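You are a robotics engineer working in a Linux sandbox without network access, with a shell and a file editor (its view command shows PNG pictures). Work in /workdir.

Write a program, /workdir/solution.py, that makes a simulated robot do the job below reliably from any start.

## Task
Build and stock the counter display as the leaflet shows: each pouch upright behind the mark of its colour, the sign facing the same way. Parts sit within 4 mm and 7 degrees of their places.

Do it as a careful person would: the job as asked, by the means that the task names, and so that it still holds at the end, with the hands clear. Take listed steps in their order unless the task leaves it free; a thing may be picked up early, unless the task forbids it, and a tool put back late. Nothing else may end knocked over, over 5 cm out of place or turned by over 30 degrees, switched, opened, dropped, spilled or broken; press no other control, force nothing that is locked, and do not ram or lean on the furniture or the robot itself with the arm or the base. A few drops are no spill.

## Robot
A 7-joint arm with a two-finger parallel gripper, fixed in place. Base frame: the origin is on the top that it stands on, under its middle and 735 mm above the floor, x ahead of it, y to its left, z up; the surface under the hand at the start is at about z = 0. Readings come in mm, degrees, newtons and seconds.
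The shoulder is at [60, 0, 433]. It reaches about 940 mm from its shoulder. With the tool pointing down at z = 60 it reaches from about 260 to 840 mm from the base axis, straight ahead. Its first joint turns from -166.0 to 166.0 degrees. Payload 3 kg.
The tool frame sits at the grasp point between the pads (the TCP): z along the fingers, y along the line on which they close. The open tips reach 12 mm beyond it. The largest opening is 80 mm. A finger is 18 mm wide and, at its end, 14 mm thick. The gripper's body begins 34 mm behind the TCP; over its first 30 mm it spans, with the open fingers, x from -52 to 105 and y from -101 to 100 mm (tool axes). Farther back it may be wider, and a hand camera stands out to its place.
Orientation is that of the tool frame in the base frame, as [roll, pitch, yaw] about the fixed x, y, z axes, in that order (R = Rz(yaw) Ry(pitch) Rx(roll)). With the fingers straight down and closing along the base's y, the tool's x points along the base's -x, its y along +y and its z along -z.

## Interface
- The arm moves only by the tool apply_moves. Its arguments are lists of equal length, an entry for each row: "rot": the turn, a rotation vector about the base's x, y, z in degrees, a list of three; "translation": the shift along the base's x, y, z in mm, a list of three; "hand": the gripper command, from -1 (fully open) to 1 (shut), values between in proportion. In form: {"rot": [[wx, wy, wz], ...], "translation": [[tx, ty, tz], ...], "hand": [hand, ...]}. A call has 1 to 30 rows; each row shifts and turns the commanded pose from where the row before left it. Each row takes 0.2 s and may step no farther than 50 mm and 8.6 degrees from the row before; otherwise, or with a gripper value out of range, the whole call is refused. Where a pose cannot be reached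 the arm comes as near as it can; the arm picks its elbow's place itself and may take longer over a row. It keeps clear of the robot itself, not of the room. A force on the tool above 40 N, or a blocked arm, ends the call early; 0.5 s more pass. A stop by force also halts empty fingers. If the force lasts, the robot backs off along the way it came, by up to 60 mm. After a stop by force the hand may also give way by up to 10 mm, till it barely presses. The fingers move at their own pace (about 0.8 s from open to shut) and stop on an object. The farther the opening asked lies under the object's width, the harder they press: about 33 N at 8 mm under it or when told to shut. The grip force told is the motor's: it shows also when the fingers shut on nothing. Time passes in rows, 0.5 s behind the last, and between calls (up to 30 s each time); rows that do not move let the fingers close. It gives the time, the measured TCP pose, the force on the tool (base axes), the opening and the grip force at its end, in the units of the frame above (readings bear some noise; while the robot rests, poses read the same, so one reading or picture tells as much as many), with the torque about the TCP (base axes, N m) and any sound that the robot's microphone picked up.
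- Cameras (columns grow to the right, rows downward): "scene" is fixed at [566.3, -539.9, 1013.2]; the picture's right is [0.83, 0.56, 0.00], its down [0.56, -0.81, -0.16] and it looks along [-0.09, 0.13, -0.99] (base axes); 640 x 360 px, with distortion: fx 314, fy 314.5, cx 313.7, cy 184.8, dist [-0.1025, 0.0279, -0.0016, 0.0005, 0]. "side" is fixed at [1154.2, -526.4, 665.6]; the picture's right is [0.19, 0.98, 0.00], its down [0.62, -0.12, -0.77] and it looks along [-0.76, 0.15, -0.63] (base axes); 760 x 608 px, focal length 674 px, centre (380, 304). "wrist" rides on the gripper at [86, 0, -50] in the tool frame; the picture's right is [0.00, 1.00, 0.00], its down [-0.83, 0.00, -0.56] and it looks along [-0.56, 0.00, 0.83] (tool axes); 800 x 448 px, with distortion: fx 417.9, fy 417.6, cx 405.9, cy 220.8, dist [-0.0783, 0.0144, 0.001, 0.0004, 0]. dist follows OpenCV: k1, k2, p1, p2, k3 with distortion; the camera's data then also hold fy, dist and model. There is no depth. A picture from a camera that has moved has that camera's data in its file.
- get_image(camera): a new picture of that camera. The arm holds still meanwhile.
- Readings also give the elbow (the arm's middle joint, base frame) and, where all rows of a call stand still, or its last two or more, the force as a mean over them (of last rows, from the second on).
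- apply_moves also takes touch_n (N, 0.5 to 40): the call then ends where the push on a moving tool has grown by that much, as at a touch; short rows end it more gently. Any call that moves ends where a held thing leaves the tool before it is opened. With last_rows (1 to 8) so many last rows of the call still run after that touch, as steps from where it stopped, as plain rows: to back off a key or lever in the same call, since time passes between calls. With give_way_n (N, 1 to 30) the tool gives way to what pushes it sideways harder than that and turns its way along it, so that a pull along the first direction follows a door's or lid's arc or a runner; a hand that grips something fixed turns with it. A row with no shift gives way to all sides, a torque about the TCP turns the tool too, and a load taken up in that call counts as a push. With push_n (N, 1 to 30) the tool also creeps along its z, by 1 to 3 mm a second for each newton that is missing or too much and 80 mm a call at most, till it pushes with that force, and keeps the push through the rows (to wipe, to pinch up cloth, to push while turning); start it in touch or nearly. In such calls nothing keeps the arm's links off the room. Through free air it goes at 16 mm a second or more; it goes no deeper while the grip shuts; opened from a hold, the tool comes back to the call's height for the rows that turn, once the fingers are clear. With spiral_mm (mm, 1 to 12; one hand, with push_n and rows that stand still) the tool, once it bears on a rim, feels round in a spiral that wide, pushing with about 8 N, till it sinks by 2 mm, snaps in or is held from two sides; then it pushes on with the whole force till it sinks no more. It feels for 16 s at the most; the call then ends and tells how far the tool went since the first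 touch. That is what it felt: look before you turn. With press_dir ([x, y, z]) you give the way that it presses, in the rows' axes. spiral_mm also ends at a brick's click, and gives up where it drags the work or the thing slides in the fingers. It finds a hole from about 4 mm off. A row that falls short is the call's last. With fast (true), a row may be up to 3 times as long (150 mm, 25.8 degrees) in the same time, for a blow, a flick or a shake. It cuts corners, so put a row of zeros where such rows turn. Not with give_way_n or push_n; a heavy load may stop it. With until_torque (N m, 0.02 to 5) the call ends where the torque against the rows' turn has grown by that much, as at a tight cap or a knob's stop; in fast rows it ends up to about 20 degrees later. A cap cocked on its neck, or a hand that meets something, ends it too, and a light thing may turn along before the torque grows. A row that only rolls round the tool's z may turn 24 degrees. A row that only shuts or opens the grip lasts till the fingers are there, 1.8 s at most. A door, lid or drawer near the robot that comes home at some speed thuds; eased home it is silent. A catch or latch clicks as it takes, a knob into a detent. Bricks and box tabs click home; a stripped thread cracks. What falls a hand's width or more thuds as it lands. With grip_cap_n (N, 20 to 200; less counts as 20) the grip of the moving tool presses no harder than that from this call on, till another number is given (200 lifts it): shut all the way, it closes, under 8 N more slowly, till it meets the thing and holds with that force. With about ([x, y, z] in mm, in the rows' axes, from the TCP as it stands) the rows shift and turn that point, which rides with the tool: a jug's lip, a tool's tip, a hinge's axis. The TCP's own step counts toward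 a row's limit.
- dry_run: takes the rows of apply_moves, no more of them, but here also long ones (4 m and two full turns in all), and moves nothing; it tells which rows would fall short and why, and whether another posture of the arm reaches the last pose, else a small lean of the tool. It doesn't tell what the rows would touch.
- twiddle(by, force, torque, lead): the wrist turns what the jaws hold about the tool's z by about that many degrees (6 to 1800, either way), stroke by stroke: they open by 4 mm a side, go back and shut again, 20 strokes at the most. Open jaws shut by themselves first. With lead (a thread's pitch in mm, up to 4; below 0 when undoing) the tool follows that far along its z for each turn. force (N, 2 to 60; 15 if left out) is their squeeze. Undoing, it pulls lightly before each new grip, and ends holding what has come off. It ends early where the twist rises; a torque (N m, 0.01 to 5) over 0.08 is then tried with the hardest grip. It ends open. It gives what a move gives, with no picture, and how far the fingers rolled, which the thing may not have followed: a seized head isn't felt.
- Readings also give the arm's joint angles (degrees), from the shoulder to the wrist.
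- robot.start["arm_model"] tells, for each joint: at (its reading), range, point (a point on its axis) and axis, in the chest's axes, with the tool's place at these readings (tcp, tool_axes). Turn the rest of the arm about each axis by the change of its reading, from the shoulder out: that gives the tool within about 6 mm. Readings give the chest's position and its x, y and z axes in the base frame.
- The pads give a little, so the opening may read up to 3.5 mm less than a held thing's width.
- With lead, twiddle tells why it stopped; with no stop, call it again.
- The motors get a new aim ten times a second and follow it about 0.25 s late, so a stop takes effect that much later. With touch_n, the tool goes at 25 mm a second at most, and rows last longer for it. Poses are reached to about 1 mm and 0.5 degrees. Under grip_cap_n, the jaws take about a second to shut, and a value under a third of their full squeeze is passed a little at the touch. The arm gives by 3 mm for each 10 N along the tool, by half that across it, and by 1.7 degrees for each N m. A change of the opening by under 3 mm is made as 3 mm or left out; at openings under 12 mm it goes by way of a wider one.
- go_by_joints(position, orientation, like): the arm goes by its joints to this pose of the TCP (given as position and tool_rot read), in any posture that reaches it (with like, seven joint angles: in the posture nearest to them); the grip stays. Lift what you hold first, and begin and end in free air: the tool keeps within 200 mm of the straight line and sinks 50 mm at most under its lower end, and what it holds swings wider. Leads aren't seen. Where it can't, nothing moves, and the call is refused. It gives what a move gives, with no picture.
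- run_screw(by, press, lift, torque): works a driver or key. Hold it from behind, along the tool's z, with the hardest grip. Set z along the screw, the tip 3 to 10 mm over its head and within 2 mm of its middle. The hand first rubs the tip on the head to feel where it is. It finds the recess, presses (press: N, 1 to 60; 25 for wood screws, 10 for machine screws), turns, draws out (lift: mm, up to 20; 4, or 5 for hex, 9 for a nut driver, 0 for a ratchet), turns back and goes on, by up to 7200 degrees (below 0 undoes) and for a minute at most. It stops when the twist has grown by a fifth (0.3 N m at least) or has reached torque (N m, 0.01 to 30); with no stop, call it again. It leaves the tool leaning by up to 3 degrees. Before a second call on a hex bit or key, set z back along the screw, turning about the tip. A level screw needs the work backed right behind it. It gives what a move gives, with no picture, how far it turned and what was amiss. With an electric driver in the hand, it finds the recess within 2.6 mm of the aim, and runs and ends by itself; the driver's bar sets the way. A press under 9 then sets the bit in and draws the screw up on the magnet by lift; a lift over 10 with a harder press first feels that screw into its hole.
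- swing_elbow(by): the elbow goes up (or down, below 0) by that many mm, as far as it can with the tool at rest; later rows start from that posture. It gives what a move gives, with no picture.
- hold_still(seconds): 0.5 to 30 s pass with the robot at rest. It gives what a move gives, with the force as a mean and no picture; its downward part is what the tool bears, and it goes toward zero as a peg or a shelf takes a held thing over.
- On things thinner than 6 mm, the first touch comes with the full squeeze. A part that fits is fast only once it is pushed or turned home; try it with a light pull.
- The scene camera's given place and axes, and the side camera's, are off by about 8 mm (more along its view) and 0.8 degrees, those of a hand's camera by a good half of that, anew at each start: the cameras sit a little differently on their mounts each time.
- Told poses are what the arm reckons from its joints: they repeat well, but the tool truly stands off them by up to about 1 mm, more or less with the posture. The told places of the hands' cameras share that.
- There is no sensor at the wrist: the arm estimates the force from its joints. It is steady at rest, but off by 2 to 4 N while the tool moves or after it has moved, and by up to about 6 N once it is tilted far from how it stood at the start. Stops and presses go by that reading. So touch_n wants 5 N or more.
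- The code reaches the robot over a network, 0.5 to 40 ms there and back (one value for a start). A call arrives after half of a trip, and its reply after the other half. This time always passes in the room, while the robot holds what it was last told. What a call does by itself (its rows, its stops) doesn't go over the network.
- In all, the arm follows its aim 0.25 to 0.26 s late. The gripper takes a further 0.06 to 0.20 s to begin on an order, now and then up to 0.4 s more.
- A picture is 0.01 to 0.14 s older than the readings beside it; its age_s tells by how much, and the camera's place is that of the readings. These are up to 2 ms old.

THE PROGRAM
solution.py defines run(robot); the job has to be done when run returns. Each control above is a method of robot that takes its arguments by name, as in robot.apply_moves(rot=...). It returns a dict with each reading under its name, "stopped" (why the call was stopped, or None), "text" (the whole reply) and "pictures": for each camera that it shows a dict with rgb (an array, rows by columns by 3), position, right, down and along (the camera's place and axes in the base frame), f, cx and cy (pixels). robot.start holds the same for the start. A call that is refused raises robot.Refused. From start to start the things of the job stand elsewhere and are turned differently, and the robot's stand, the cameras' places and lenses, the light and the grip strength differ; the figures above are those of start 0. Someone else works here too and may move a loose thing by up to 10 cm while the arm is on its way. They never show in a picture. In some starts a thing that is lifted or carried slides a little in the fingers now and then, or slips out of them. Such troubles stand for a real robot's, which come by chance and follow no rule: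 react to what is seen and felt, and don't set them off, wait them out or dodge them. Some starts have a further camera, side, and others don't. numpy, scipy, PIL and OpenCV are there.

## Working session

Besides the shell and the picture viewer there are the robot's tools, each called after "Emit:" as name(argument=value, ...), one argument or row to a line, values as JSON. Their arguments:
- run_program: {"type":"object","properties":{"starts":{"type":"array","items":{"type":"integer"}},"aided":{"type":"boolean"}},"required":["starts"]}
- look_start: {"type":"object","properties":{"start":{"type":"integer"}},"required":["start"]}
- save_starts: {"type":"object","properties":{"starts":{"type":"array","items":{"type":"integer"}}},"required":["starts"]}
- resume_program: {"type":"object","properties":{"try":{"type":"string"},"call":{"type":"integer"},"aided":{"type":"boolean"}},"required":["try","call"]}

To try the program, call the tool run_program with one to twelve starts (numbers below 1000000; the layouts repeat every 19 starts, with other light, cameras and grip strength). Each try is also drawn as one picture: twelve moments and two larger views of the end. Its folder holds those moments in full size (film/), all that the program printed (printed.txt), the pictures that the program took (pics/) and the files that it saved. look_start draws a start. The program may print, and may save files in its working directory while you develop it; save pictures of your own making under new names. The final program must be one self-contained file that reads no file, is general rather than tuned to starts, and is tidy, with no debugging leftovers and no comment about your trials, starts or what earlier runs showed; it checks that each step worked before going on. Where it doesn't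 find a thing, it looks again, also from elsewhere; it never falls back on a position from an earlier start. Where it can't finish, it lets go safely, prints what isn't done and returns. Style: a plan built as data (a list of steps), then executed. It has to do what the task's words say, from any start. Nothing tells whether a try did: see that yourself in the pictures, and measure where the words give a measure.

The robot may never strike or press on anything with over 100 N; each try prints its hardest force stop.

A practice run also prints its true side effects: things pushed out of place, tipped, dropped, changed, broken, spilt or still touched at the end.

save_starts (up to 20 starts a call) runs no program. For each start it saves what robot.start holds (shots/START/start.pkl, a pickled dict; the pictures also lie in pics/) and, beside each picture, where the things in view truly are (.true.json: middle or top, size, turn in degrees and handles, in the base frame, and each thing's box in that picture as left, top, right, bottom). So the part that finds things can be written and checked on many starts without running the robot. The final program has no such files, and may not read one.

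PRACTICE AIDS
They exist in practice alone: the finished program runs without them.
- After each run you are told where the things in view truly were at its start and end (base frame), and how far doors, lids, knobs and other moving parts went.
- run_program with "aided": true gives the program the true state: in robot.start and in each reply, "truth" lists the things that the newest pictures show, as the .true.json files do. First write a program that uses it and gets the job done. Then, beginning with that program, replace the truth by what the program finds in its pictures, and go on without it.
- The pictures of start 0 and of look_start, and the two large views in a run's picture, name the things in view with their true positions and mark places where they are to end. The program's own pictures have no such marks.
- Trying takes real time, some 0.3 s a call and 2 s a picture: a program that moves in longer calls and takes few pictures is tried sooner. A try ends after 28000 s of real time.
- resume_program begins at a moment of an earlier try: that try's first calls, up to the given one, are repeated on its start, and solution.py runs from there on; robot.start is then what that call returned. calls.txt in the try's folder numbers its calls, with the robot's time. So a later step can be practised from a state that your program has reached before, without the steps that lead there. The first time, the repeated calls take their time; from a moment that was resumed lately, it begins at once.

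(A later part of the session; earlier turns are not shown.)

```bash
cd /workdir; cat src/40_planner.py src/50_finding.py
```

```text
# ---------------------------------------------------------------- grasps and paths

PALM = palm_shape()
STAND = Shape([box((-225, 155), (-135, 225), (70, 102)), box((-70, 135), (-80, 80), (100, 520))])


def cloud_of(things):
    """Points all over the things and the robot's own stand."""
    return np.vstack([STAND.skin[STAND.skin[:, 0] > -80]] + [apply(thing.pose, thing.shape.skin) for thing in things])


def clearance(shape, place, cloud, enough):
    """The least distance of a shape from the cloud and the table top, up to enough."""
    low, high = shape.corners.min(0) - enough, shape.corners.max(0) + enough
    corners = apply(place, box(*zip(low, high)))
    cloud = cloud[((cloud > corners.min(0)) & (cloud < corners.max(0))).all(1)]
    local = apply(inv(place), cloud)
    local = local[((local > low) & (local < high)).all(1)]
    return min(enough, apply(place, shape.corners)[:, 2].min(), shape.distance(local).min(initial=enough))


def cramp(room):
    """The cost of having little clearance."""
    return max(0, 4.5 - room) / 2 + 4 * max(0, 2 - room)


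class Hand:
    """The room taken by the hand, with its fingers at some opening, and by the thing that it holds."""

    def __init__(self, opening=AJAR, load=None, grip=None):
        self.solids = [(PALM, np.eye(4)), (finger_shape(round(opening)), np.eye(4))]
        if load is not None:
            self.solids.append((load.shape, inv(grip)))

    def room(self, tool, cloud, enough=12.0):
        return min(clearance(shape, tool @ place, cloud, enough) for shape, place in self.solids)

    def corners(self, tool):
        return np.vstack([apply(tool @ place, shape.corners) for shape, place in self.solids])

    def lowest(self, tool):
        return self.corners(tool)[:, 2].min()

    def keeps_to(self, tool, target):
        """Whether the hand stays over its work: low down only close to it."""
        corners = self.corners(tool)
        aside = np.linalg.norm(corners[:, :2] - target[:2], axis=1)
        return (aside < np.where(corners[:, 2] > CRUISE - 15, 330, 150 + 0.3 * corners[:, 2])).all()


@dataclass
class Grasp:
    grip: np.ndarray            # the tool in the part's frame, once it is held
    lean: float = 0.0           # how the pads lean against the part as they shut
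    cost: float = 0.0
    seat: np.ndarray = None     # the part in the base's frame as it is let go

    def pick(self, place):
        return place @ self.grip @ spin(x=self.lean)


@lru_cache(maxsize=None)
def grasps_of(kind):
    """The ways to hold a part from above, with the pads well on it and the palm clear of it."""
    pad = np.array([(x, 0, z) for x in np.linspace(-8, 8, 5) for z in np.linspace(-7, 11.5, 12)])
    skin, grasps = kind.shape.skin, []
    for (rank, hold), flip, pitch in product(enumerate(kind.holds), (0, 180), PITCHES):
        column = apply(shift(*hold) @ spin(z=kind.heading), box((-5, 5), (0,), np.arange(30, 170, 0.5)))
        top = column[kind.shape.distance(column) < 0.01, 2].max()
        turn = hand_turn(kind.heading + flip, pitch)
        tip = apply(turn, box((-9, 9), (0,), (12,)))[:, 2].min()
        for lift in np.arange(0, kind.depth - 7, 3):
            grip = shift(*hold, top - kind.depth + lift - tip) @ turn
            covered = (kind.shape.distance(apply(grip, pad)) < 0.01).mean()
            if covered > 0.33 and PALM.distance(apply(inv(grip), skin)).min() > 4:
                cost = (pitch / 17) ** 2 + 0.08 * rank + 4 * (1 - covered) + 0.06 * lift
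                grasps += [Grasp(grip, lean, cost + (lean / 5) ** 2) for lean in kind.leans]
    return sorted(grasps, key=lambda grasp: grasp.cost)


class Planner:
    def __init__(self, kinematics):
        self.kinematics = kinematics

    @staticmethod
    def seatings(grasp, step, base, cloud, least):
        """The ways to set a part that is held so into its seat with the hand clear of the display."""
        hand = Hand(AJAR - 2)
        for turn in (0, 180) if step.kind.reversible else (0,):
            seat = shift(*step.seat) @ spin(z=turn)
            room = hand.room(base @ shift(z=step.drop) @ seat @ grasp.grip, cloud)
            if room > least:
                drop = next(drop for drop in range(step.drop + 1) if drop == step.drop
                            or hand.room(base @ shift(z=drop) @ seat @ grasp.grip, cloud) > 1.5)
                yield replace(grasp, seat=shift(z=drop) @ seat, cost=grasp.cost + 0.1 * drop + cramp(room))

    def best_seating(self, grasps, step, base, cloud, least=1.5):
        grasps = [seating for grasp in grasps for seating in self.seatings(grasp, step, base, cloud, least)]
        if not grasps:
            return None
        seated = np.array([base @ grasp.seat @ grasp.grip for grasp in grasps])
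        joints, strain = self.kinematics.solve(seated)
        strain = np.maximum(strain, self.kinematics.solve(shift(z=step.entry + 25) @ seated, joints)[1])
        best = min((replace(grasp, cost=grasp.cost + extra) for grasp, extra in zip(grasps, strain)),
                   key=lambda grasp: grasp.cost)
        return best if np.isfinite(best.cost) else None

    def choose(self, thing, step, base, others, failed):
        """The best grasp that serves both to take a part and to seat it, unlike those that failed, or None."""
        cloud, hand = cloud_of(others), Hand()
        grasps = grasps_of(thing.kind)
        picks = np.array([grasp.pick(thing.pose) for grasp in grasps])
        joints, strain = self.kinematics.solve(picks)
        fit = np.flatnonzero(np.isfinite(strain))
        if len(fit):
            above = self.kinematics.solve(shift(z=thing.kind.depth + 18) @ picks[fit], joints[fit])[1]
            strain[fit] = np.maximum(strain[fit], above)
        for grip in failed:
            strain += [6 * (np.linalg.norm(gap(grip, grasp.grip)) < 16) for grasp in grasps]
        ranked = sorted((grasp.cost + strain[i], i) for i, grasp in enumerate(grasps) if np.isfinite(strain[i]))
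        best = None
        for first in range(0, min(len(ranked), 600), 20):
            if best and ranked[first][0] > best.cost - 1:
                break
            rooms = [(hand.room(picks[i], cloud), cost, i) for cost, i in ranked[first:first + 20]]
            batch = [replace(grasps[i], cost=cost + cramp(room)) for room, cost, i in rooms if room > 0.5]
            found = self.best_seating(batch, step, base, cloud)
            if found and (not best or found.cost < best.cost):
                best = found
        return best

    def climb(self, tool, joints, hand, cloud, height):
        """Poses and postures from a pose upward till all that the hand bears is over a height."""
        path = [(tool, joints)]
        changes = list(product((0, 25, -25), (0, 7, -7)))
        while hand.lowest(tool) < height - 1 and len(path) < 14:
            rise = min(45, height - hand.lowest(tool) + 3)
            outward = spin(z=self.kinematics.bearing(tool[:3, 3]))
            options = [shift(*tool[:3, 3]) @ outward @ shift(x=out, z=rise) @ spin(y=lean) @ outward.T
                       @ pose(tool[:3, :3], 0) for out, lean in changes]
            postures, strain = self.kinematics.solve(options, [joints] * len(options))
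            costs = np.minimum(strain, 1e3) + [abs(out) / 40 + abs(lean) / 9 for out, lean in changes]
            best = next(i for i in np.argsort(costs)
                        if i == 0 or min(hand.room(between(tool, options[i], share), cloud) for share in (0.5, 1)) > 8)
            tool, joints = options[best], postures[best]
            path.append((tool, joints))
        return path

    def straight(self, start, goal, joints, hand, cloud):
        """Whether a short straight move keeps the arm at ease and the hand clear."""
        length, angle = gap(start, goal)
        if length > 260 or angle > 50:
            return False
        path = [between(start, goal, share) for share in np.linspace(0, 1, 3 + int(length / 20 + angle / 8))]
        strain = self.kinematics.solve(path, [joints] * len(path))[1]
        rooms = [hand.room(tool, cloud, 20) for tool in path]
        return np.isfinite(strain[1:]).all() and min(rooms) > min(rooms[0], rooms[-1]) - 1

    def vantages(self, target, distance, headings, camera, hand, cloud, count, over):
        """Tool poses over a height that show a point from far apart; the first headings are preferred.

        camera is the pose, in the tool's frame, whose z runs through where the point is to be in the picture.
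        """
        tools, costs = [], []
        for (rank, heading), pitch, stretch in product(enumerate(headings), (-8, -20, 4, 16, -32, 28), (1, 1.2, 1.45)):
            turn = hand_turn(heading, pitch)
            tools.append(shift(*target - apply(turn @ camera, (0, 0, distance * stretch))) @ turn)
            costs.append(0.1 * rank + ((pitch + 8) / 20) ** 2 + 6 * (stretch - 1))
        tools = np.array(tools)
        costs = costs + self.kinematics.solve(tools)[1]
        sights = (tools @ camera)[:, :3, 2]
        chosen = []
        while len(chosen) < count and np.isfinite(costs.min()):
            best = costs.argmin()
            costs[best] = np.inf
            tool = tools[best]
            if hand.lowest(tool) > over and hand.keeps_to(tool, target) and hand.room(tool, cloud, 30) >= 30:
                chosen.append(tool)
                costs += 6 * np.exp(-(np.linalg.norm(sights - sights[best], axis=1) / 0.45) ** 2)
        return chosen


# ---------------------------------------------------------------- finding things by their colours

@lru_cache(maxsize=None)
def stencils(patch, cell):
    """For each turn, weights on the grid that add up a patch and take away a ring round it."""
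    x, y, length, width, _ = patch
    reach = cell * math.ceil((math.hypot(abs(x) + length, abs(y) + width) + 16) / cell)
    cells = np.arange(-reach, reach + 1, cell)
    grid = np.stack(np.meshgrid(cells, cells, [0.0]), -1)[:, :, 0]
    result = []
    for yaw in range(0, 360, cell):
        local = apply(spin(z=-yaw), grid)
        outside = np.maximum(np.abs(local[..., 0] - x) - length, np.abs(local[..., 1] - y) - width)
        core, ring = np.clip(0.5 - outside / cell, 0, 1), np.clip(2 - np.abs(outside - 10) / cell, 0, 1)
        result.append((core / core.sum() - ring / ring.sum()).astype(np.float32))
    return result


def guesses(views, kind, centre, radius, cell, others=()):
    """Upright things whose coloured patches show at the same place in all the views: (score, thing), best first."""
    cells = np.arange(-radius, radius + 1, cell)
    grid = np.stack(np.meshgrid(cells + centre[0], cells + centre[1], [kind.floor]), -1)[:, :, 0]

    @lru_cache(maxsize=None)
    def response(patch, colour):
        points = grid + (0, 0, patch[4])
        seen = np.array([view.open_to(points.reshape(-1, 3), None, others).reshape(grid.shape[:2]) for view in views])
        logs = np.log([sample(view.likeness(colour), view.project(points)).clip(0) + 0.08 for view in views])
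        plane = np.exp((logs * seen).sum(0) / seen.sum(0).clip(1)) * (seen.sum(0) >= min(2, len(views)))
        return np.array([cv2.filter2D(plane.astype(np.float32), -1, stencil) for stencil in stencils(patch, cell)])

    found = []
    for colours in kind.colourings:
        scores = np.mean([response(patch, colour) for patch, colour in zip(kind.patches, colours)], 0)
        scores = scores[:180 // cell] if kind.reversible else scores
        for _ in range(10):
            turn, row, column = np.unravel_index(scores.argmax(), scores.shape)
            if scores[turn, row, column] < 0.15:
                break
            found.append((scores[turn, row, column], Thing(kind, shift(*grid[row, column]) @ spin(z=cell * turn), colours)))
            near = (turn + np.arange(-60 // cell, 60 // cell + 1)) % len(scores)
            spot = np.abs(apply(inv(found[-1][1].pose), grid)[..., :2] - kind.shape.middle[:2]) < kind.shape.half[:2] + 12
            scores[(near[:, None], *np.nonzero(spot.all(2)))] = 0
    return sorted(found, key=lambda guess: -guess[0])


def facing(views, sign, others):
    """The sign's pose with its print on its front, or None if neither face shows enough."""
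    votes = []
    for view in views:
        slant = unit(view.eye[:3, 3] - sign.middle) @ sign.pose[:3, 1]
        points = apply(sign.pose, box(np.arange(-90, 90, 1.5), (math.copysign(3, slant),), np.arange(38, 60, 1.5)))
        points = points[view.open_to(points, None, others)]
        if abs(slant) > 0.18 and len(points) > 1000:
            red, green, _ = sample(view.smooth, view.project(points)[None])[0].clip(0).T + 8
            printed = np.ptp(np.percentile(np.log(green / red), (10, 90))) > 0.12
            votes.append(-slant if printed else slant)
    return sign.pose @ spin(z=0 if sum(votes) > 0 else 180) if votes else None


def identify(views, kind, centre, known, wanted):
    """The standing parts of a kind, other than the known ones, whose colours and edges the views show."""
    fits = []
    inside = [guess for guess in guesses(views, kind, centre, 300, 3, known) if math.dist(guess[1].middle, centre) < 250]
    for score, guess in inside[:wanted + 12]:
        if not any(guess.overlaps(other) for other in known):
            fit = fit_edges(views, kind.shape, guess.pose, (4, 4, 0.6, 0.3, 0.3, 3), known, kind.axes)
            if fit.good(kind.sure - 0.1):
                fits.append((fit.support + fit.ends + score, replace(guess, pose=fit.pose)))
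    found = []
    for _, thing in sorted(fits, key=lambda fit: -fit[0]):
        if len(found) < wanted and not any(thing.overlaps(other) for other in known + found):
            found.append(thing)
    return found


def next_lead(hints, visited):
    """The place most worth a look, from hints (worth, place) and the places looked at already."""
    worth, places = (np.array(column, float) for column in zip(*hints))
    for place in visited:
        worth *= 1 - 0.8 * np.exp(-(np.linalg.norm((places - place)[:, :2], axis=1) / 150) ** 2)
    near = np.linalg.norm(places - places[worth.argmax()], axis=1) < 200
    return np.average(places[near], axis=0, weights=worth[near] ** 3)


def ring(centre, radius):
    return [centre + apply(spin(z=angle), (radius, 0, 0)) for angle in range(0, 360, 60)]
```

```bash
cd /workdir; cat src/60_job.py
```

```text
# ---------------------------------------------------------------- getting about and looking

ALL_ROUND = np.arange(0, 360, 30)
ASKANCE = np.array([50, -50, 70, -70, 30, -30, 90, -90])
# Doubts for edge fits: shifts along and turns about the x, y and z of a part or, for a held one, of the tool.
STILL = (1.5, 1.5, 0.6, 0.3, 0.3, 0.7)
ACROSS = (0.3, 1.2, 0.4, 0.3, 0.3, 0.7)
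SEATED = (1.5, 1.5, 1.5, 1.5, 1, 1)
ROUGH = (7, 7, 10, 1.2, 1.2, 3)
FIRM = (0.6, 0.8, 0.6, 0.5, 0.4, 0.4)
SLID = (3, 0.8, 6, 0.6, 4, 0.5)
SWUNG = (3, 0.8, 6, 0.6, 14, 0.5)
HANGING = (1, 0.6, 5, 0.8, 1.2, 0.6)


def heading_of(tool):
    return yaw_of(tool @ spin(z=90)) - 90


class Workplace:
    """What is known to stand about and to be in the hand, and the moves and looks that rest on that."""

    def __init__(self, robot):
        self.arm = Arm(robot)
        self.planner = Planner(self.arm.kinematics)
        self.things = []        # the base and all known parts but the held one
        self.base = None
        self.held = None
        self.grip = None        # the tool in the frame of the held part, as last seen
        self.taken = None       # the same, as it was taken or after it last slid
        self.imprint = None

    def others(self, thing):
        return [other for other in self.things if other is not thing]

    def built(self):
        return [thing for thing in self.things if thing.step]

    def hand(self):
        return Hand(self.arm.asked_opening if self.held is None else 6, self.held, self.grip)

    def move(self, *goals, **options):
        stopped = self.arm.glide(*goals, **options)
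        if stopped:
            raise Trouble(f'a move was stopped: {stopped}')

    def rise(self):
        path = self.planner.climb(self.arm.aim, self.arm.joints, self.hand(), cloud_of(self.things), CRUISE)
        self.move(*[tool for tool, _ in path[1:]])

    def travel(self, goal):
        """To a pose in free air: straight if that is easy, else up, over by the joints, and down."""
        arm, hand, cloud = self.arm, self.hand(), cloud_of(self.things)
        if self.planner.straight(arm.aim, goal, arm.joints, hand, cloud):
            return self.move(goal)
        joints, strain = arm.kinematics.solve([goal])
        if np.isinf(strain[0]):
            raise Trouble('a pose is out of reach')
        down = self.planner.climb(goal, joints[0], hand, cloud, CRUISE)[::-1]
        self.rise()
        stopped = arm.swing(*down[0])
        if stopped:
            raise Trouble(f'a swing was stopped: {stopped}')
        self.move(*[tool for tool, _ in down[1:]])

    def look(self):
        view = self.arm.look()
        if self.held:
            self.measure_grip(view)
            view.carried = [replace(self.held, pose=view.tool @ inv(self.grip))]
        return view

    def look_at(self, target, distance, headings=ALL_ROUND, count=1, over=0):
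        camera = self.arm.told_mount @ spin(x=7, y=22 if self.held else 0)
        tools = self.planner.vantages(target, distance, headings, camera, self.hand(), cloud_of(self.things),
                                      count, over)
        bearing = self.arm.kinematics.bearing(target)
        views = []
        for tool in sorted(tools, key=lambda tool: wrap(bearing - heading_of(tool) + 45)):
            self.travel(tool)
            views.append(self.look())
        return views

    def fit(self, thing, views, doubt=STILL):
        """Fits a thing that stands on the counter; the doubt's x runs along it."""
        place = thing.pose if thing.step else levelled(thing.pose, thing.kind.floor)
        return fit_edges(views, thing.shape, place, doubt, self.others(thing), thing.kind.axes)

    def holds(self):
        return 0.4 * self.held.kind.pinch < self.arm.opening < self.held.kind.pinch + 2.5

    def measure_grip(self, view):
        """Where the held part sits between the pads."""
        part, place = self.held, view.tool @ inv(self.taken)
        if not self.holds():
            raise Trouble(f'the {part.kind.name} has left the hand')
        if part.kind is POUCH:
            fit = self.imprint.follow(view, place, np.array(HANGING), self.things, self.taken)
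            slid = gap(place, fit.pose)[0] > 3
        else:
            fit = firm = fit_edges([view], part.shape, place, FIRM, self.things, self.taken)
            for doubt in (SLID, SWUNG):
                loose = fit_edges([view], part.shape, place, doubt, self.things, self.taken)
                if loose.support > fit.support + 0.12 and loose.count > 0.6 * firm.count:
                    fit = loose
            slid = fit is not firm
        if not fit.good(part.kind.sure - 0.08, 15):
            raise Trouble(f'the {part.kind.name} is not in the hand as it was')
        self.grip = inv(fit.pose) @ view.tool
        if slid:
            self.taken = self.grip

    def measure_display(self, views):
        """Corrects the display's pose; where little of the base shows, the parts in it must show where they were."""
        fit = self.fit(self.base, views)
        if fit.good(0.65):
            return self.move_display(fit.pose)
        fits = [fit] + [self.fit(part, views) for part in self.built() if part.kind is not POUCH]
        if sum(fit.count * (0.55 - fit.support) for fit in fits) > 8:
            raise Trouble('the display is not where it was')

    def move_display(self, place):
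        change = place @ inv(self.base.pose)
        for thing in [self.base] + self.built():
            thing.pose = change @ thing.pose


class Scout(Workplace):
    """Finds the base and the loose parts."""

    calibrated = False

    def overview_hints(self, kinds):
        view = self.arm.overview()
        gaze = apply(view.eye, (0, 0, -view.eye[2, 3] / view.eye[2, 2]))
        found = [guess for kind in kinds for guess in guesses([view], kind, gaze, 510, 5)[:6]]
        return [(score, thing.middle) for score, thing in found] + [(0.1, place) for place in ring(gaze, 200)]

    def find_display(self):
        visited = []
        for _ in range(5):
            headings = ALL_ROUND
            if self.base and not visited:
                lead = self.base.middle
                headings = yaw_of(self.base.pose) + 90 + np.array([0, 25, -25, 50, -50, 75, -75])
            else:
                lead = next_lead(self.overview_hints([BASE]), visited)
            visited.append(lead)
            views = self.look_at(lead, 440, np.roll(headings, 4 * len(visited) - 4), over=CRUISE - 15)
            if views and self.spot_display(views, lead) and self.pin_display():
                return
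        raise Trouble('the base is not to be found')

    def spot_display(self, views, centre):
        kind = replace(BASE, colourings=(self.base.colours,)) if self.built() else BASE
        fits = []
        for _, guess in guesses(views, kind, centre, 240, 4)[:4]:
            parts = [replace(part, pose=guess.pose @ inv(self.base.pose) @ part.pose) for part in self.built()]
            fits.append((fit_edges(views, BASE.shape, guess.pose, ROUGH, parts), guess))
        fit, guess = max(fits, key=lambda fit: fit[0].support, default=(Fit(None), None))
        if not fit.good(0.6, 60):
            return False
        if self.base is None:
            self.base = guess
            self.things.append(guess)
        self.base.colours = guess.colours
        self.move_display(fit.pose)
        return True

    def pin_display(self):
        """Measures the base closely.  The first time, it also shows how the hand camera sits on its mount."""
        arm = self.arm
        if self.calibrated:
            fit = self.fit(self.base, self.look_at(self.base.middle, 350, count=2, over=190), (3, 3, 0.6, 0.3, 0.3, 1))
            if fit.good():
                self.move_display(fit.pose)
            return fit.good()
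        views = self.look_at(self.base.middle, 310, count=6, over=190)
        mount, place, quality = calibrate(views, BASE.shape, self.base.pose, arm.mount)
        if len(views) > 2 and quality > 0.8:
            arm.mount, self.base.pose, self.calibrated = mount, place, True
        return self.calibrated

    def missing(self):
        """How many parts of each kind are not known."""
        known = [thing.kind for thing in self.things + [self.held] if thing]
        counts = {kind: sum(step.kind is kind for step in PLAN) - known.count(kind) for kind in PARTS}
        return {kind: count for kind, count in counts.items() if count > 0}

    def find_parts(self, former):
        visited = []
        while self.missing() and len(visited) < 7:
            hints = [(1.0, thing.middle) for thing in former if thing.kind in self.missing()]
            if len(visited) > 1 or not hints:
                hints += self.overview_hints(kind for kind in self.missing() if kind is not SIDE)
                hints += [(0.35, thing.middle) for thing in self.others(self.base) if not thing.step]
                hints += [(0.2, place) for place in ring(self.base.middle, 280)]
            lead = next_lead([hint for hint in hints if 140 < math.dist(hint[1], self.base.middle) < 480], visited)
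            views = self.look_at(lead, 420, ALL_ROUND + 15 * len(visited), count=3, over=CRUISE - 15)
            visited.append(lead)
            if views:
                self.spot_parts(views, lead)

    def spot_parts(self, views, centre):
        first = len(self.things)
        for kind, count in self.missing().items():
            self.things += identify(views, kind, centre, self.things, count)
        for part in self.things[first:]:
            fit = self.fit(part, views)
            part.pose = fit.pose
            place = facing(views, part, self.others(part)) if part.kind is SIGN else fit.pose
            if part.kind.proved(fit) and fit.count > 50 and place is not None:
                part.pose = place
            else:
                self.things.remove(part)

    def survey(self):
        self.rise()
        former = [thing for thing in self.others(self.base) if not thing.step]
        self.things = [thing for thing in self.things if thing not in former]
        try:
            self.find_display()
        except Trouble:
            self.things += former
            raise
        self.find_parts(former)


# ---------------------------------------------------------------- the job

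class Job(Scout):
    def select(self, step, failed):
        """The part for a step and the grasp for it.  The back row gets the pouches that are harder to take."""
        parts = [part for part in self.things if part.step is step] or [
            part for part in self.things if part.kind is step.kind and not part.step
            and (step.mark is None or part.colours[0] == self.base.colours[step.mark])]
        options = [(part, self.planner.choose(part, step, self.base.pose, self.others(part), failed)) for part in parts]
        options = [option for option in options if option[1]]
        if not options:
            raise Trouble(f'no {step.kind.name} can be taken' if parts else f'no {step.kind.name} is to be found')
        return (max if step.kind is POUCH and not failed else min)(options, key=lambda option: option[1].cost)

    def locate(self, part, views, doubt):
        fit = self.fit(part, views, doubt)
        if not (part.kind.proved(fit, 0.08) if doubt is STILL else fit.good(part.kind.sure - 0.12, 10)):
            raise Trouble(f'the {part.kind.name} is not where it was')
        part.pose = fit.pose

    def take(self, part, grasp, failed):
        arm, depth = self.arm, part.kind.depth
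        if abs(arm.asked_opening - AJAR) > 1:
            arm.grip(AJAR)
        heading = heading_of(grasp.pick(part.pose))
        self.locate(part, self.look_at(part.middle, 150 + part.shape.radius, heading + ASKANCE), STILL)
        self.travel(shift(z=depth + 18) @ grasp.pick(part.pose))
        self.locate(part, [self.look()], ACROSS)
        goal = grasp.pick(part.pose)
        failed.append(grasp.grip)
        self.move(shift(z=depth + 4) @ goal)
        self.move(goal, pace=4, touch_n=TOUCH)
        arm.trim(goal)
        if part.kind is POUCH:
            self.imprint = Imprint(self.look(), part.shape, part.pose, self.others(part))
        arm.grip(0)
        self.things.remove(part)
        self.held, self.grip, self.taken = part, grasp.grip, grasp.grip
        part.step = part.seated = None
        if not self.holds():
            raise Trouble(f'the fingers did not get the {part.kind.name}')
        self.move(shift(z=22) @ arm.aim, pace=5)
        self.look()

    def tool_for(self, place):
        """The tool's pose with the held part at a pose in the base's frame."""
        return self.base.pose @ place @ self.grip

    def sight(self):
        """Measures the held part and the display in one picture.  Returns the part's pose in the base's frame."""
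        view = self.look()
        self.measure_display([view])
        return inv(self.base.pose) @ view.tool @ inv(self.grip)

    def feel(self, *places, touch=TOUCH):
        """Moves the held part slowly through poses in the base's frame.  False if it meets something."""
        lag = self.arm.aim @ inv(self.arm.tool)
        return not self.arm.glide(*[lag @ self.tool_for(place) for place in places], pace=2, touch_n=touch)

    def hover(self, place, lead, within):
        self.move(self.tool_for(place), pace=6)
        self.arm.trim(self.tool_for(place), apply(inv(self.grip), lead), within)

    def slot_in(self, seat, entry, hop):
        """A side has next to no play, so its back corner goes in first and is drawn to the slot's end."""
        corner = (0, 53, 0)

        def tilted(y, z, tilt, x=0.0):
            return shift(x, y, entry + z) @ seat @ shift(*corner) @ spin(x=-tilt) @ inv(shift(*corner))

        for offset in (hop[0], hop[0] / 2):
            self.hover(tilted(-2.5, 2, 4, offset), corner, 0.25)
            if self.feel(tilted(-2.5, -4.5, 4, offset)):
                self.feel(tilted(1, -4.5, 4), tilted(1.3, -4.5, 1), tilted(0.8, -7, 0), tilted(0.3, -entry - 2, 0),
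                          touch=TOUCH + 2)
                return

    def tip_in(self, seat, entry, hop):
        """The step block's ends don't show while it is held, so one goes in well short and makes room for the other."""
        end = math.copysign(1, hop[0])
        corner = (90.3 * end, 0, 0)

        def tilted(x, z, tilt):
            return shift(x * end, 0, entry + z) @ seat @ shift(*corner) @ spin(y=tilt * end) @ inv(shift(*corner))

        self.hover(tilted(-6, 3, 4), corner, 0.5)
        self.feel(tilted(-6, -7, 4), tilted(2.5, -7, 4), tilted(2.5, -7, 0), tilted(0, -10, 0))

    def set_in(self, step, seat, height, hop):
        self.hover(shift(*hop, height) @ seat, (0, 0, 0), 0.5)
        end = shift(*np.clip(hop, -1, 1), 0.3 if step.kind is POUCH else -1.5) @ seat
        self.feel(*([shift(*hop, height - 10) @ seat] if height > 14 else []), end)

    def seat(self, step):
        part = self.held
        grasp = self.planner.best_seating([Grasp(self.grip)], step, self.base.pose, cloud_of(self.things), least=0.3)
        if grasp is None:
            raise Trouble(f'the {part.kind.name} cannot be seated as it is held')
        seat = grasp.seat
        aside = shift(y=-85) if step.kind is STEP else np.eye(4)
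        self.travel(self.tool_for(aside @ shift(z=205 - step.seat[2]) @ seat))
        self.sight()
        self.move(self.tool_for(aside @ shift(z=step.entry + 16) @ seat))
        self.move(self.tool_for(aside @ shift(z=step.entry + 6) @ seat), pace=4, touch_n=TOUCH)
        self.sight()
        height = step.entry + 4
        for hop in step.kind.hops:
            if step.kind is SIDE:
                self.slot_in(seat, step.entry, hop)
            elif step.kind is STEP and height > step.entry:
                self.tip_in(seat, step.entry, hop)
            else:
                self.set_in(step, seat, height, hop)
            place = self.sight()
            short = np.abs(apply(place, part.shape.corners) - apply(seat, part.shape.corners))[:, 2].max()
            if short < 4:
                part.pose, part.step = self.base.pose @ place, step
                return
            if gap(self.grip, grasp.grip)[1] > 9:
                break
            height = step.entry + 3 if step.kind is SIDE else short + 3
            self.move(shift(z=max(0, seat[2, 3] + height - place[2, 3])) @ self.arm.aim, pace=6)
        raise Trouble(f'the {step.name} will not go in')

    def release(self):
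        part, self.held = self.held, None
        self.things.append(part)
        self.arm.grip(AJAR)
        self.move(shift(z=part.kind.depth + 12) @ self.arm.aim, pace=10)
        return part

    def put_back(self):
        """Stands the held part where it was taken from."""
        goal = self.held.pose @ self.grip
        self.travel(shift(z=30) @ goal)
        self.arm.trim(shift(z=30) @ goal)
        self.arm.glide(shift(z=-31) @ self.arm.aim, pace=2, touch_n=TOUCH)
        self.release()

    def judge(self, part, views, doubt):
        """Measures a part in the display."""
        turn = 180 * round(yaw_of(inv(self.base.pose) @ part.pose) / 180)
        goal = self.base.pose @ shift(*part.step.seat) @ spin(z=turn)
        fit = fit_edges(views, part.shape, goal, doubt, self.others(part))
        part.seated = None
        if fit.good(part.kind.sure - 0.1, 15):
            middle = shift(*part.shape.middle)
            length, angle = gap(goal @ middle, fit.pose @ middle)
            part.pose, part.seated = fit.pose, bool(length < 3.3 and angle < 5.5)

    def inspect(self, part):
        """Checks that a part sits as it should, with a second, fuller look if it seems not to."""
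        headings = heading_of(self.arm.aim) + ASKANCE
        for count, doubt in ((1, SEATED), (3, 2.5 * np.array(SEATED))):
            views = self.look_at(part.middle, 270, headings if count == 1 else ALL_ROUND, count)
            self.measure_display(views)
            self.judge(part, views, doubt)
            if part.seated:
                return
        if part.seated is None:
            self.things.remove(part)
        raise Trouble(f'the {part.step.name} does not sit as it should')

    def perform(self, step, failed):
        part = next((part for part in self.built() if part.step is step), None)
        if part is None or part.seated is False:
            if self.held is None:
                part, grasp = self.select(step, failed)
                self.take(part, grasp, failed)
            self.seat(step)
            part = self.release()
        self.inspect(part)

    def review(self):
        views = self.look_at(apply(self.base.pose, (0, 0, 80)), 330, count=3)
        self.measure_display(views)
        for part in self.built():
            self.judge(part, views, SEATED)
            part.seated = part.seated or None

    def free_hand(self, keep):
        """Opens a hand that has lost its part, and puts back a part that is not to be kept."""
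        if self.held and not self.holds():
            self.held = None
            self.arm.grip(AJAR)
        if self.held and not keep:
            self.put_back()

    def attempt(self, action, *arguments):
        """Tries an action till it works; after each setback all is looked over anew.  Returns whether it worked."""
        troubled = None
        for count in range(6):
            try:
                if count or self.base is None:
                    keep, troubled = self.held is not troubled, self.held
                    self.free_hand(keep)
                    self.survey()
                action(*arguments)
                return True
            except (Trouble, self.arm.robot.Refused) as trouble:
                print(f'Setback: {trouble}')
                self.arm.aim = self.arm.tool
        return False

    def undone(self):
        return [step for step in PLAN if not any(part.step is step and part.seated for part in self.things)]

    def work_through(self, steps):
        return all(self.attempt(self.perform, step, []) for step in steps)

    def run(self):
        if self.work_through(PLAN) and self.attempt(self.review):
            self.work_through(self.undone())
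        try:
            self.free_hand(keep=False)
            self.rise()
        except Trouble as trouble:
            print(f'Setback: {trouble}')
        print('Not done: ' + ', '.join(step.name for step in self.undone()) if self.undone() else 'The display is done.')


def run(robot):
    Job(robot).run()
```

```bash
cd /workdir; cat dev/conf.py dev/hooks.py dev/shots.py dev/lib.py dev/evaltrack.py
```

```text
VERBOSE = False
LOGFITS = ('fit', 'measure_grip', 'judge', 'spot_display')
TRACED = ('survey', 'spot_parts', 'select', 'take', 'seat', 'release', 'inspect', 'put_back', 'review')
SPEAK = ('run', 'attempt')


# ================================================================ development hooks
import pickle, time, sys, traceback
np.set_printoptions(precision=2, suppress=True, linewidth=170)
SHOTS, TRUTH, CTX = [], {}, {}
import builtins
_LOG = []


def print(*a, **k):
    _LOG.append(' '.join(str(x) for x in a))
    if sys._getframe(1).f_code.co_name in SPEAK:
        builtins.print(*a)


_KINDS = {'display base': BASE, 'display side': SIDE, 'blue step block': STEP, 'pink rail': RAIL, 'yellow sign board': SIGN, 'chilli pouch': POUCH, 'lime pouch': POUCH, 'cheese pouch': POUCH}
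_COL = {'chilli pouch': ('red',) * 3, 'lime pouch': ('green',) * 3, 'cheese pouch': ('yellow',) * 3}


class Spy:
    def __init__(self, robot):
        self._r, self.start, self.Refused, self.n = robot, robot.start, robot.Refused, 0

    def __getattr__(self, name):
        def call(**k):
            self.n += 1
            r = getattr(self._r, name)(**k)
            if name == 'get_image':
                CTX['pic'] = r['pictures'][k['camera']]
                CTX['truth'] = r.get('truth')
            elif name != 'hold_still' and (r.get('stopped') or 'ound' in r['text'] or 'short' in r['text'] or VERBOSE):
                print(f"  [{self.n}] {name} t={r['time']} p={r['position']} F={r['wrist_force']} o={r['opening']} j={np.round(r['joint angles']).astype(int).tolist()} stop={str(r['stopped'])[:60]}",
                      [l for l in r['text'].split('\n') if 'ound' in l or 'short' in l])
            return r
        return call


def _events(job, view, truth):
    known = TRUTH.setdefault('known', [])
    held = None
    if job.held is not None and view.tool is not None:
        want = apply(view.tool @ inv(job.grip), job.held.shape.middle)
        cands = [t for t in truth if _KINDS.get(t['name']) is job.held.kind]
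        held = min(cands, key=lambda t: np.linalg.norm(want - t['centre']), default=None)
        if held is None:
            print('    EVENT held thing not in view', view.number)
        else:
            off = (view.tool @ inv(job.grip))[:3, :3].T @ (held['centre'] - want)
            line = f"held {held['name']} v{view.number} off {off} tilt {held['tilt']} o={view.opening}"
            (event if np.linalg.norm(off) > 4 else print)('    ' + line)
    for t in truth:
        if t is held or 'yaw' not in t or 'tilt' not in t:
            continue
        same = [k for k in known if k['name'] == t['name']]
        if not any(np.linalg.norm(np.subtract(k['centre'], t['centre'])) < 2.5 and abs(wrap(k['yaw'] - t['yaw'])) < 2.5 and abs(k['tilt'] - t['tilt']) < 3 for k in same):
            placed = [x for x in job.things if x.step and _KINDS.get(t['name']) is x.kind and np.linalg.norm(x.middle - t['centre']) < 3.5 and t['tilt'] < 4]
            if TRUTH.get('begun') and not placed:
                near = min(same, key=lambda k: np.linalg.norm(np.subtract(k['centre'], t['centre'])), default=None)
                if near:
                    event(f"    moved v{view.number} call {job.arm.robot.n} {t['name']} {t['centre']} yaw {t['yaw']} tilt {t['tilt']} from {near['centre']} yaw {near['yaw']}")
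            known.append(t)
    TRUTH['begun'] = True


def event(*a):
    TRUTH['events'] = TRUTH.get('events', 0) + 1
    _LOG.append('EVENT ' + ' '.join(map(str, a)))
    if TRUTH['events'] <= 2:
        builtins.print(*a)


def _keep(view, cam):
    job = CTX['job']
    pic = dict(CTX['pic']); pic['rgb'] = cv2.imencode('.jpg', np.ascontiguousarray(pic['rgb'][..., ::-1]), [cv2.IMWRITE_JPEG_QUALITY, 97, cv2.IMWRITE_JPEG_SAMPLING_FACTOR, cv2.IMWRITE_JPEG_SAMPLING_FACTOR_444])[1]
    stack = [f.name for f in traceback.extract_stack() if f.name not in ('look', '_look', '_keep', 'wrapped', '_overview', '<listcomp>')][-3:]
    SHOTS.append(dict(pic=pic, cam=cam, call=job.arm.robot.n, tool=view.tool, opening=view.opening, mount=job.arm.mount, stack=stack, truth=CTX['truth'],
                      things=[(t.kind.name, t.pose, t.colours, t.step and t.step.name) for t in job.things],
                      held=job.held and (job.held.kind.name, job.grip, job.held.colours)))
    view.number = len(SHOTS) - 1
    _events(job, view, CTX['truth'] or [])
    return view


_look0, _over0, _fit0 = Arm.look, Arm.overview, fit_edges
Arm.look = lambda self: _keep(_look0(self), 'wrist')
Arm.overview = lambda self: _keep(_over0(self), 'scene')


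def fit_edges(views, shape, place, doubt, others=(), pivot=None):
    f = _fit0(views, shape, place, doubt, others, pivot)
    who = sys._getframe(1).f_code.co_name.replace('<genexpr>', 'measure_grip')
    if who in LOGFITS:
        piv = shift(*shape.middle) if pivot is None else pivot
        name = [k.name for k in _KINDS.values() if k.shape is shape]
        print(f"    fit {who} {name[:1]} v{[getattr(v, 'number', -1) for v in views]} d={difference(place @ piv, f.pose @ piv)} s={f.support:.2f} n={f.count:.0f} ends={f.ends:.2f}")
    return f


_follow0 = Imprint.follow


def _follow(self, view, place, doubt, others, pivot):
    f = _follow0(self, view, place, doubt, others, pivot)
    print(f"    follow v{view.number} d={difference(place, f.pose)} s={f.support:.2f} n={f.count:.0f}")
    return f


Imprint.follow = _follow
_lead0, _cal0 = next_lead, calibrate


def next_lead(hints, visited):
    r = _lead0(hints, visited)
    print('    lead', r, 'of', [(round(float(w), 2), *np.round(p[:2]).astype(int).tolist()) for w, p in sorted(hints, key=lambda h: -h[0])[:5]])
    return r


def calibrate(*a):
    r = _cal0(*a)
    print('    mount', difference(np.eye(4), r[0]), 'quality %.2f' % r[2], 'views', len(a[0]), 'base', difference(np.eye(4), r[1]))
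    return r


def _traced(name):
    f = getattr(Job, name)

    def wrapped(self, *a, **k):
        t = time.process_time()
        print(f"[{self.arm.robot.n}] t={self.arm.reading['time']} {name}", *[x.name for x in a if isinstance(x, Step)])
        r = f(self, *a, **k)
        if name in ('spot_parts', 'survey'):
            print('    missing', {k.name: n for k, n in self.missing().items()}, 'cpu %.1f' % (time.process_time() - t))
        if name == 'select':
            g = r[1]; print('    grasp', g.grip[:3, 3], 'z', g.grip[:3, 2], 'x', g.grip[:3, 0], 'lean', g.lean, 'cost %.1f' % g.cost, 'at', r[0].pose[:3, 3], 'seat', g.seat[:3, 3], 'cpu %.1f' % (time.process_time() - t))
        return r
    setattr(Job, name, wrapped)


for _n in TRACED:
    _traced(_n)


def run(robot):
    t = time.process_time()
    job = CTX['job'] = Job(Spy(robot))
    try:
        job.run()
    except Exception:
        print(traceback.format_exc()[-250:])
    if job.base:
        print('   base', np.round(job.base.pose[:2, 3], 1), '%.1f' % yaw_of(job.base.pose), 'marks', job.base.colours)
    print('END calls', job.arm.robot.n, 'pics', len(SHOTS), 'time', job.arm.reading['time'], 'cpu %.0f' % (time.process_time() - t))
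    open('log.txt', 'w').write('\n'.join(_LOG) + '\n')
    pickle.dump(SHOTS, open('shots.pkl', 'wb'))
"""python3 dev/shots.py RUN cols scale overlay(0/1) n n n ... -> /tmp/v.png"""
import sys; sys.path.insert(0,'/workdir/dev')
from lib import *
BYNAME={k.name:k for k in KINDS.values()}
def shots(run):
    r,_,st=str(run).partition('/'); d=glob.glob(f'/workdir/runs/{int(r):03d}_start{st or "*"}')[0]
    return pickle.load(open(d+'/shots.pkl','rb'))
def view_of(s,mount=None):
    p=dict(s['pic']); p['rgb']=np.ascontiguousarray(cv2.imdecode(p['rgb'],1)[...,::-1]); v=View(p)
    v.tool,v.opening=s['tool'],s['opening']
    if s['cam']=='wrist': v.eye=v.told@(s['mount'] if mount is None else mount)
    return v
def things_of(s):
    return [Thing(BYNAME[n],p,(c,)*3 if isinstance(c,str) else c,st and [x for x in PLAN if x.name==st][0]) for n,p,c,st in s['things']]
def held_of(s):
    return s['held'] and Thing(BYNAME[s['held'][0]],s['tool']@inv(s['held'][1]),s['held'][2])
def tile(ims,cols):
    h=max(i.shape[0] for i in ims); w=max(i.shape[1] for i in ims)
    ims=[np.pad(i,((0,h-i.shape[0]),(0,w-i.shape[1]),(0,0))) for i in ims]
    while len(ims)%cols: ims.append(ims[0]*0)
    return np.vstack([np.hstack(ims[i:i+cols]) for i in range(0,len(ims),cols)])
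if __name__=='__main__':
    S=shots(sys.argv[1]); cols=int(sys.argv[2]); sc=float(sys.argv[3]); ims=[]
    if len(sys.argv)==5:
        for i,s in enumerate(S): print(i,s['call'],s['cam'],s['stack'],s['held'] and s['held'][0])
        sys.exit()
    for n in map(int,sys.argv[5:]):
        s=S[n]; v=view_of(s); im=cv2.resize(np.ascontiguousarray(v.rgb[...,::-1]),None,fx=sc,fy=sc,interpolation=cv2.INTER_CUBIC if sc>1 else cv2.INTER_AREA)
        if sys.argv[4]=='1':
            T=things_of(s)+([held_of(s)] if s['held'] else [])
            for t in T: im=draw(v,[(t.shape,t.pose)],im,sc,[o for o in T if o is not t])
        cv2.putText(im,str(n),(4,18),0,.6,(255,255,255),2); ims.append(im)
    cv2.imwrite('/tmp/v.png',tile(ims,cols))
import glob,sys,pickle,time,json,types
_src=''.join(open(f).read() for f in sorted(glob.glob('/workdir/src/*.py')))
open('/tmp/_sol.py','w').write(_src)
exec(compile(_src,'/tmp/_sol.py','exec'))
np.set_printoptions(precision=2,suppress=True,linewidth=170)
from show import mont, load
def draw(view,items,im=None,s=2,others=()):
    if im is None: im=cv2.resize(np.ascontiguousarray(view.rgb[...,::-1]),None,fx=s,fy=s,interpolation=cv2.INTER_CUBIC)
    for shape,place in items:
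        sc,_=probe([view],shape,place,others,5)
        if not sc: continue
        for p,f,w in zip(sc[0].pixels,sc[0].found(),sc[0].weights):
            cv2.circle(im,tuple(np.round(((p+.5)*s-.5)*16).astype(int)),20,((0,255,0) if w==1 else (255,255,0)) if f else (0,0,255),-1,cv2.LINE_AA,4)
    return im
def mkview(p,o,mount=None):
    v=View(p)
    if o.get('position') is not None:
        v.tool=pose(Rotation.from_euler('xyz',o['tool_rot'],degrees=True).as_matrix(),o['position']); v.opening=o['opening']
    if mount is not None: v.eye=v.told@mount
    return v
NS=types.SimpleNamespace
KINDS={'display base':BASE,'display side':SIDE,'blue step block':STEP,'pink rail':RAIL,'yellow sign board':SIGN,'chilli pouch':POUCH,'lime pouch':POUCH,'cheese pouch':POUCH}
COL={'chilli pouch':('red',)*3,'lime pouch':('green',)*3,'cheese pouch':('yellow',)*3}
def truth_things(L):
    D={(t['name'],tuple(t['centre'])):t for t in L if t['name'] in KINDS}
    return [Thing(KINDS[t['name']],shift(*t['centre'][:2],t['foot_top_z'][0])@spin(z=t['yaw']),COL.get(t['name'])) for t in D.values()]
def start(s):
    st=pickle.load(open(f'/workdir/shots/{s}/start.pkl','rb'))
    return st,truth_things([t for c in st['pictures'] for t in json.load(open(f'/workdir/shots/{s}/pics/000_{c}.true.json'))['things']])
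import sys; sys.path.insert(0,'/workdir/dev')
from shots import *
for run in sys.argv[1:]:
    S=shots(run)
    for i,s in enumerate(S):
        if s['held'] and s['held'][0]=='pouch' and s['stack'][1]=='take':
            grip=s['held'][1]; ref=view_of(S[i-1]); im=Imprint(ref,POUCH.shape,ref.tool@inv(grip),things_of(s)); out=[]
            j=i
            while j<len(S) and S[j]['held'] and j<i+4:
                v=view_of(S[j]); pl=v.tool@inv(grip); t=time.time()
                f=im.follow(v,pl,np.array((1,.6,5,.8,1.2,.6)),things_of(S[j]),grip)
                d=difference(pl,f.pose)
                out.append(f"{d[0]:5.1f}{d[1]:5.1f}{d[2]:5.1f}{d[4]:5.1f} {f.support:.2f}/{f.count:<4.0f}"); j+=1
            print(run,i,s['held'][2][0],'|'.join(out),'%.1fs'%(time.time()-t),flush=True)
```

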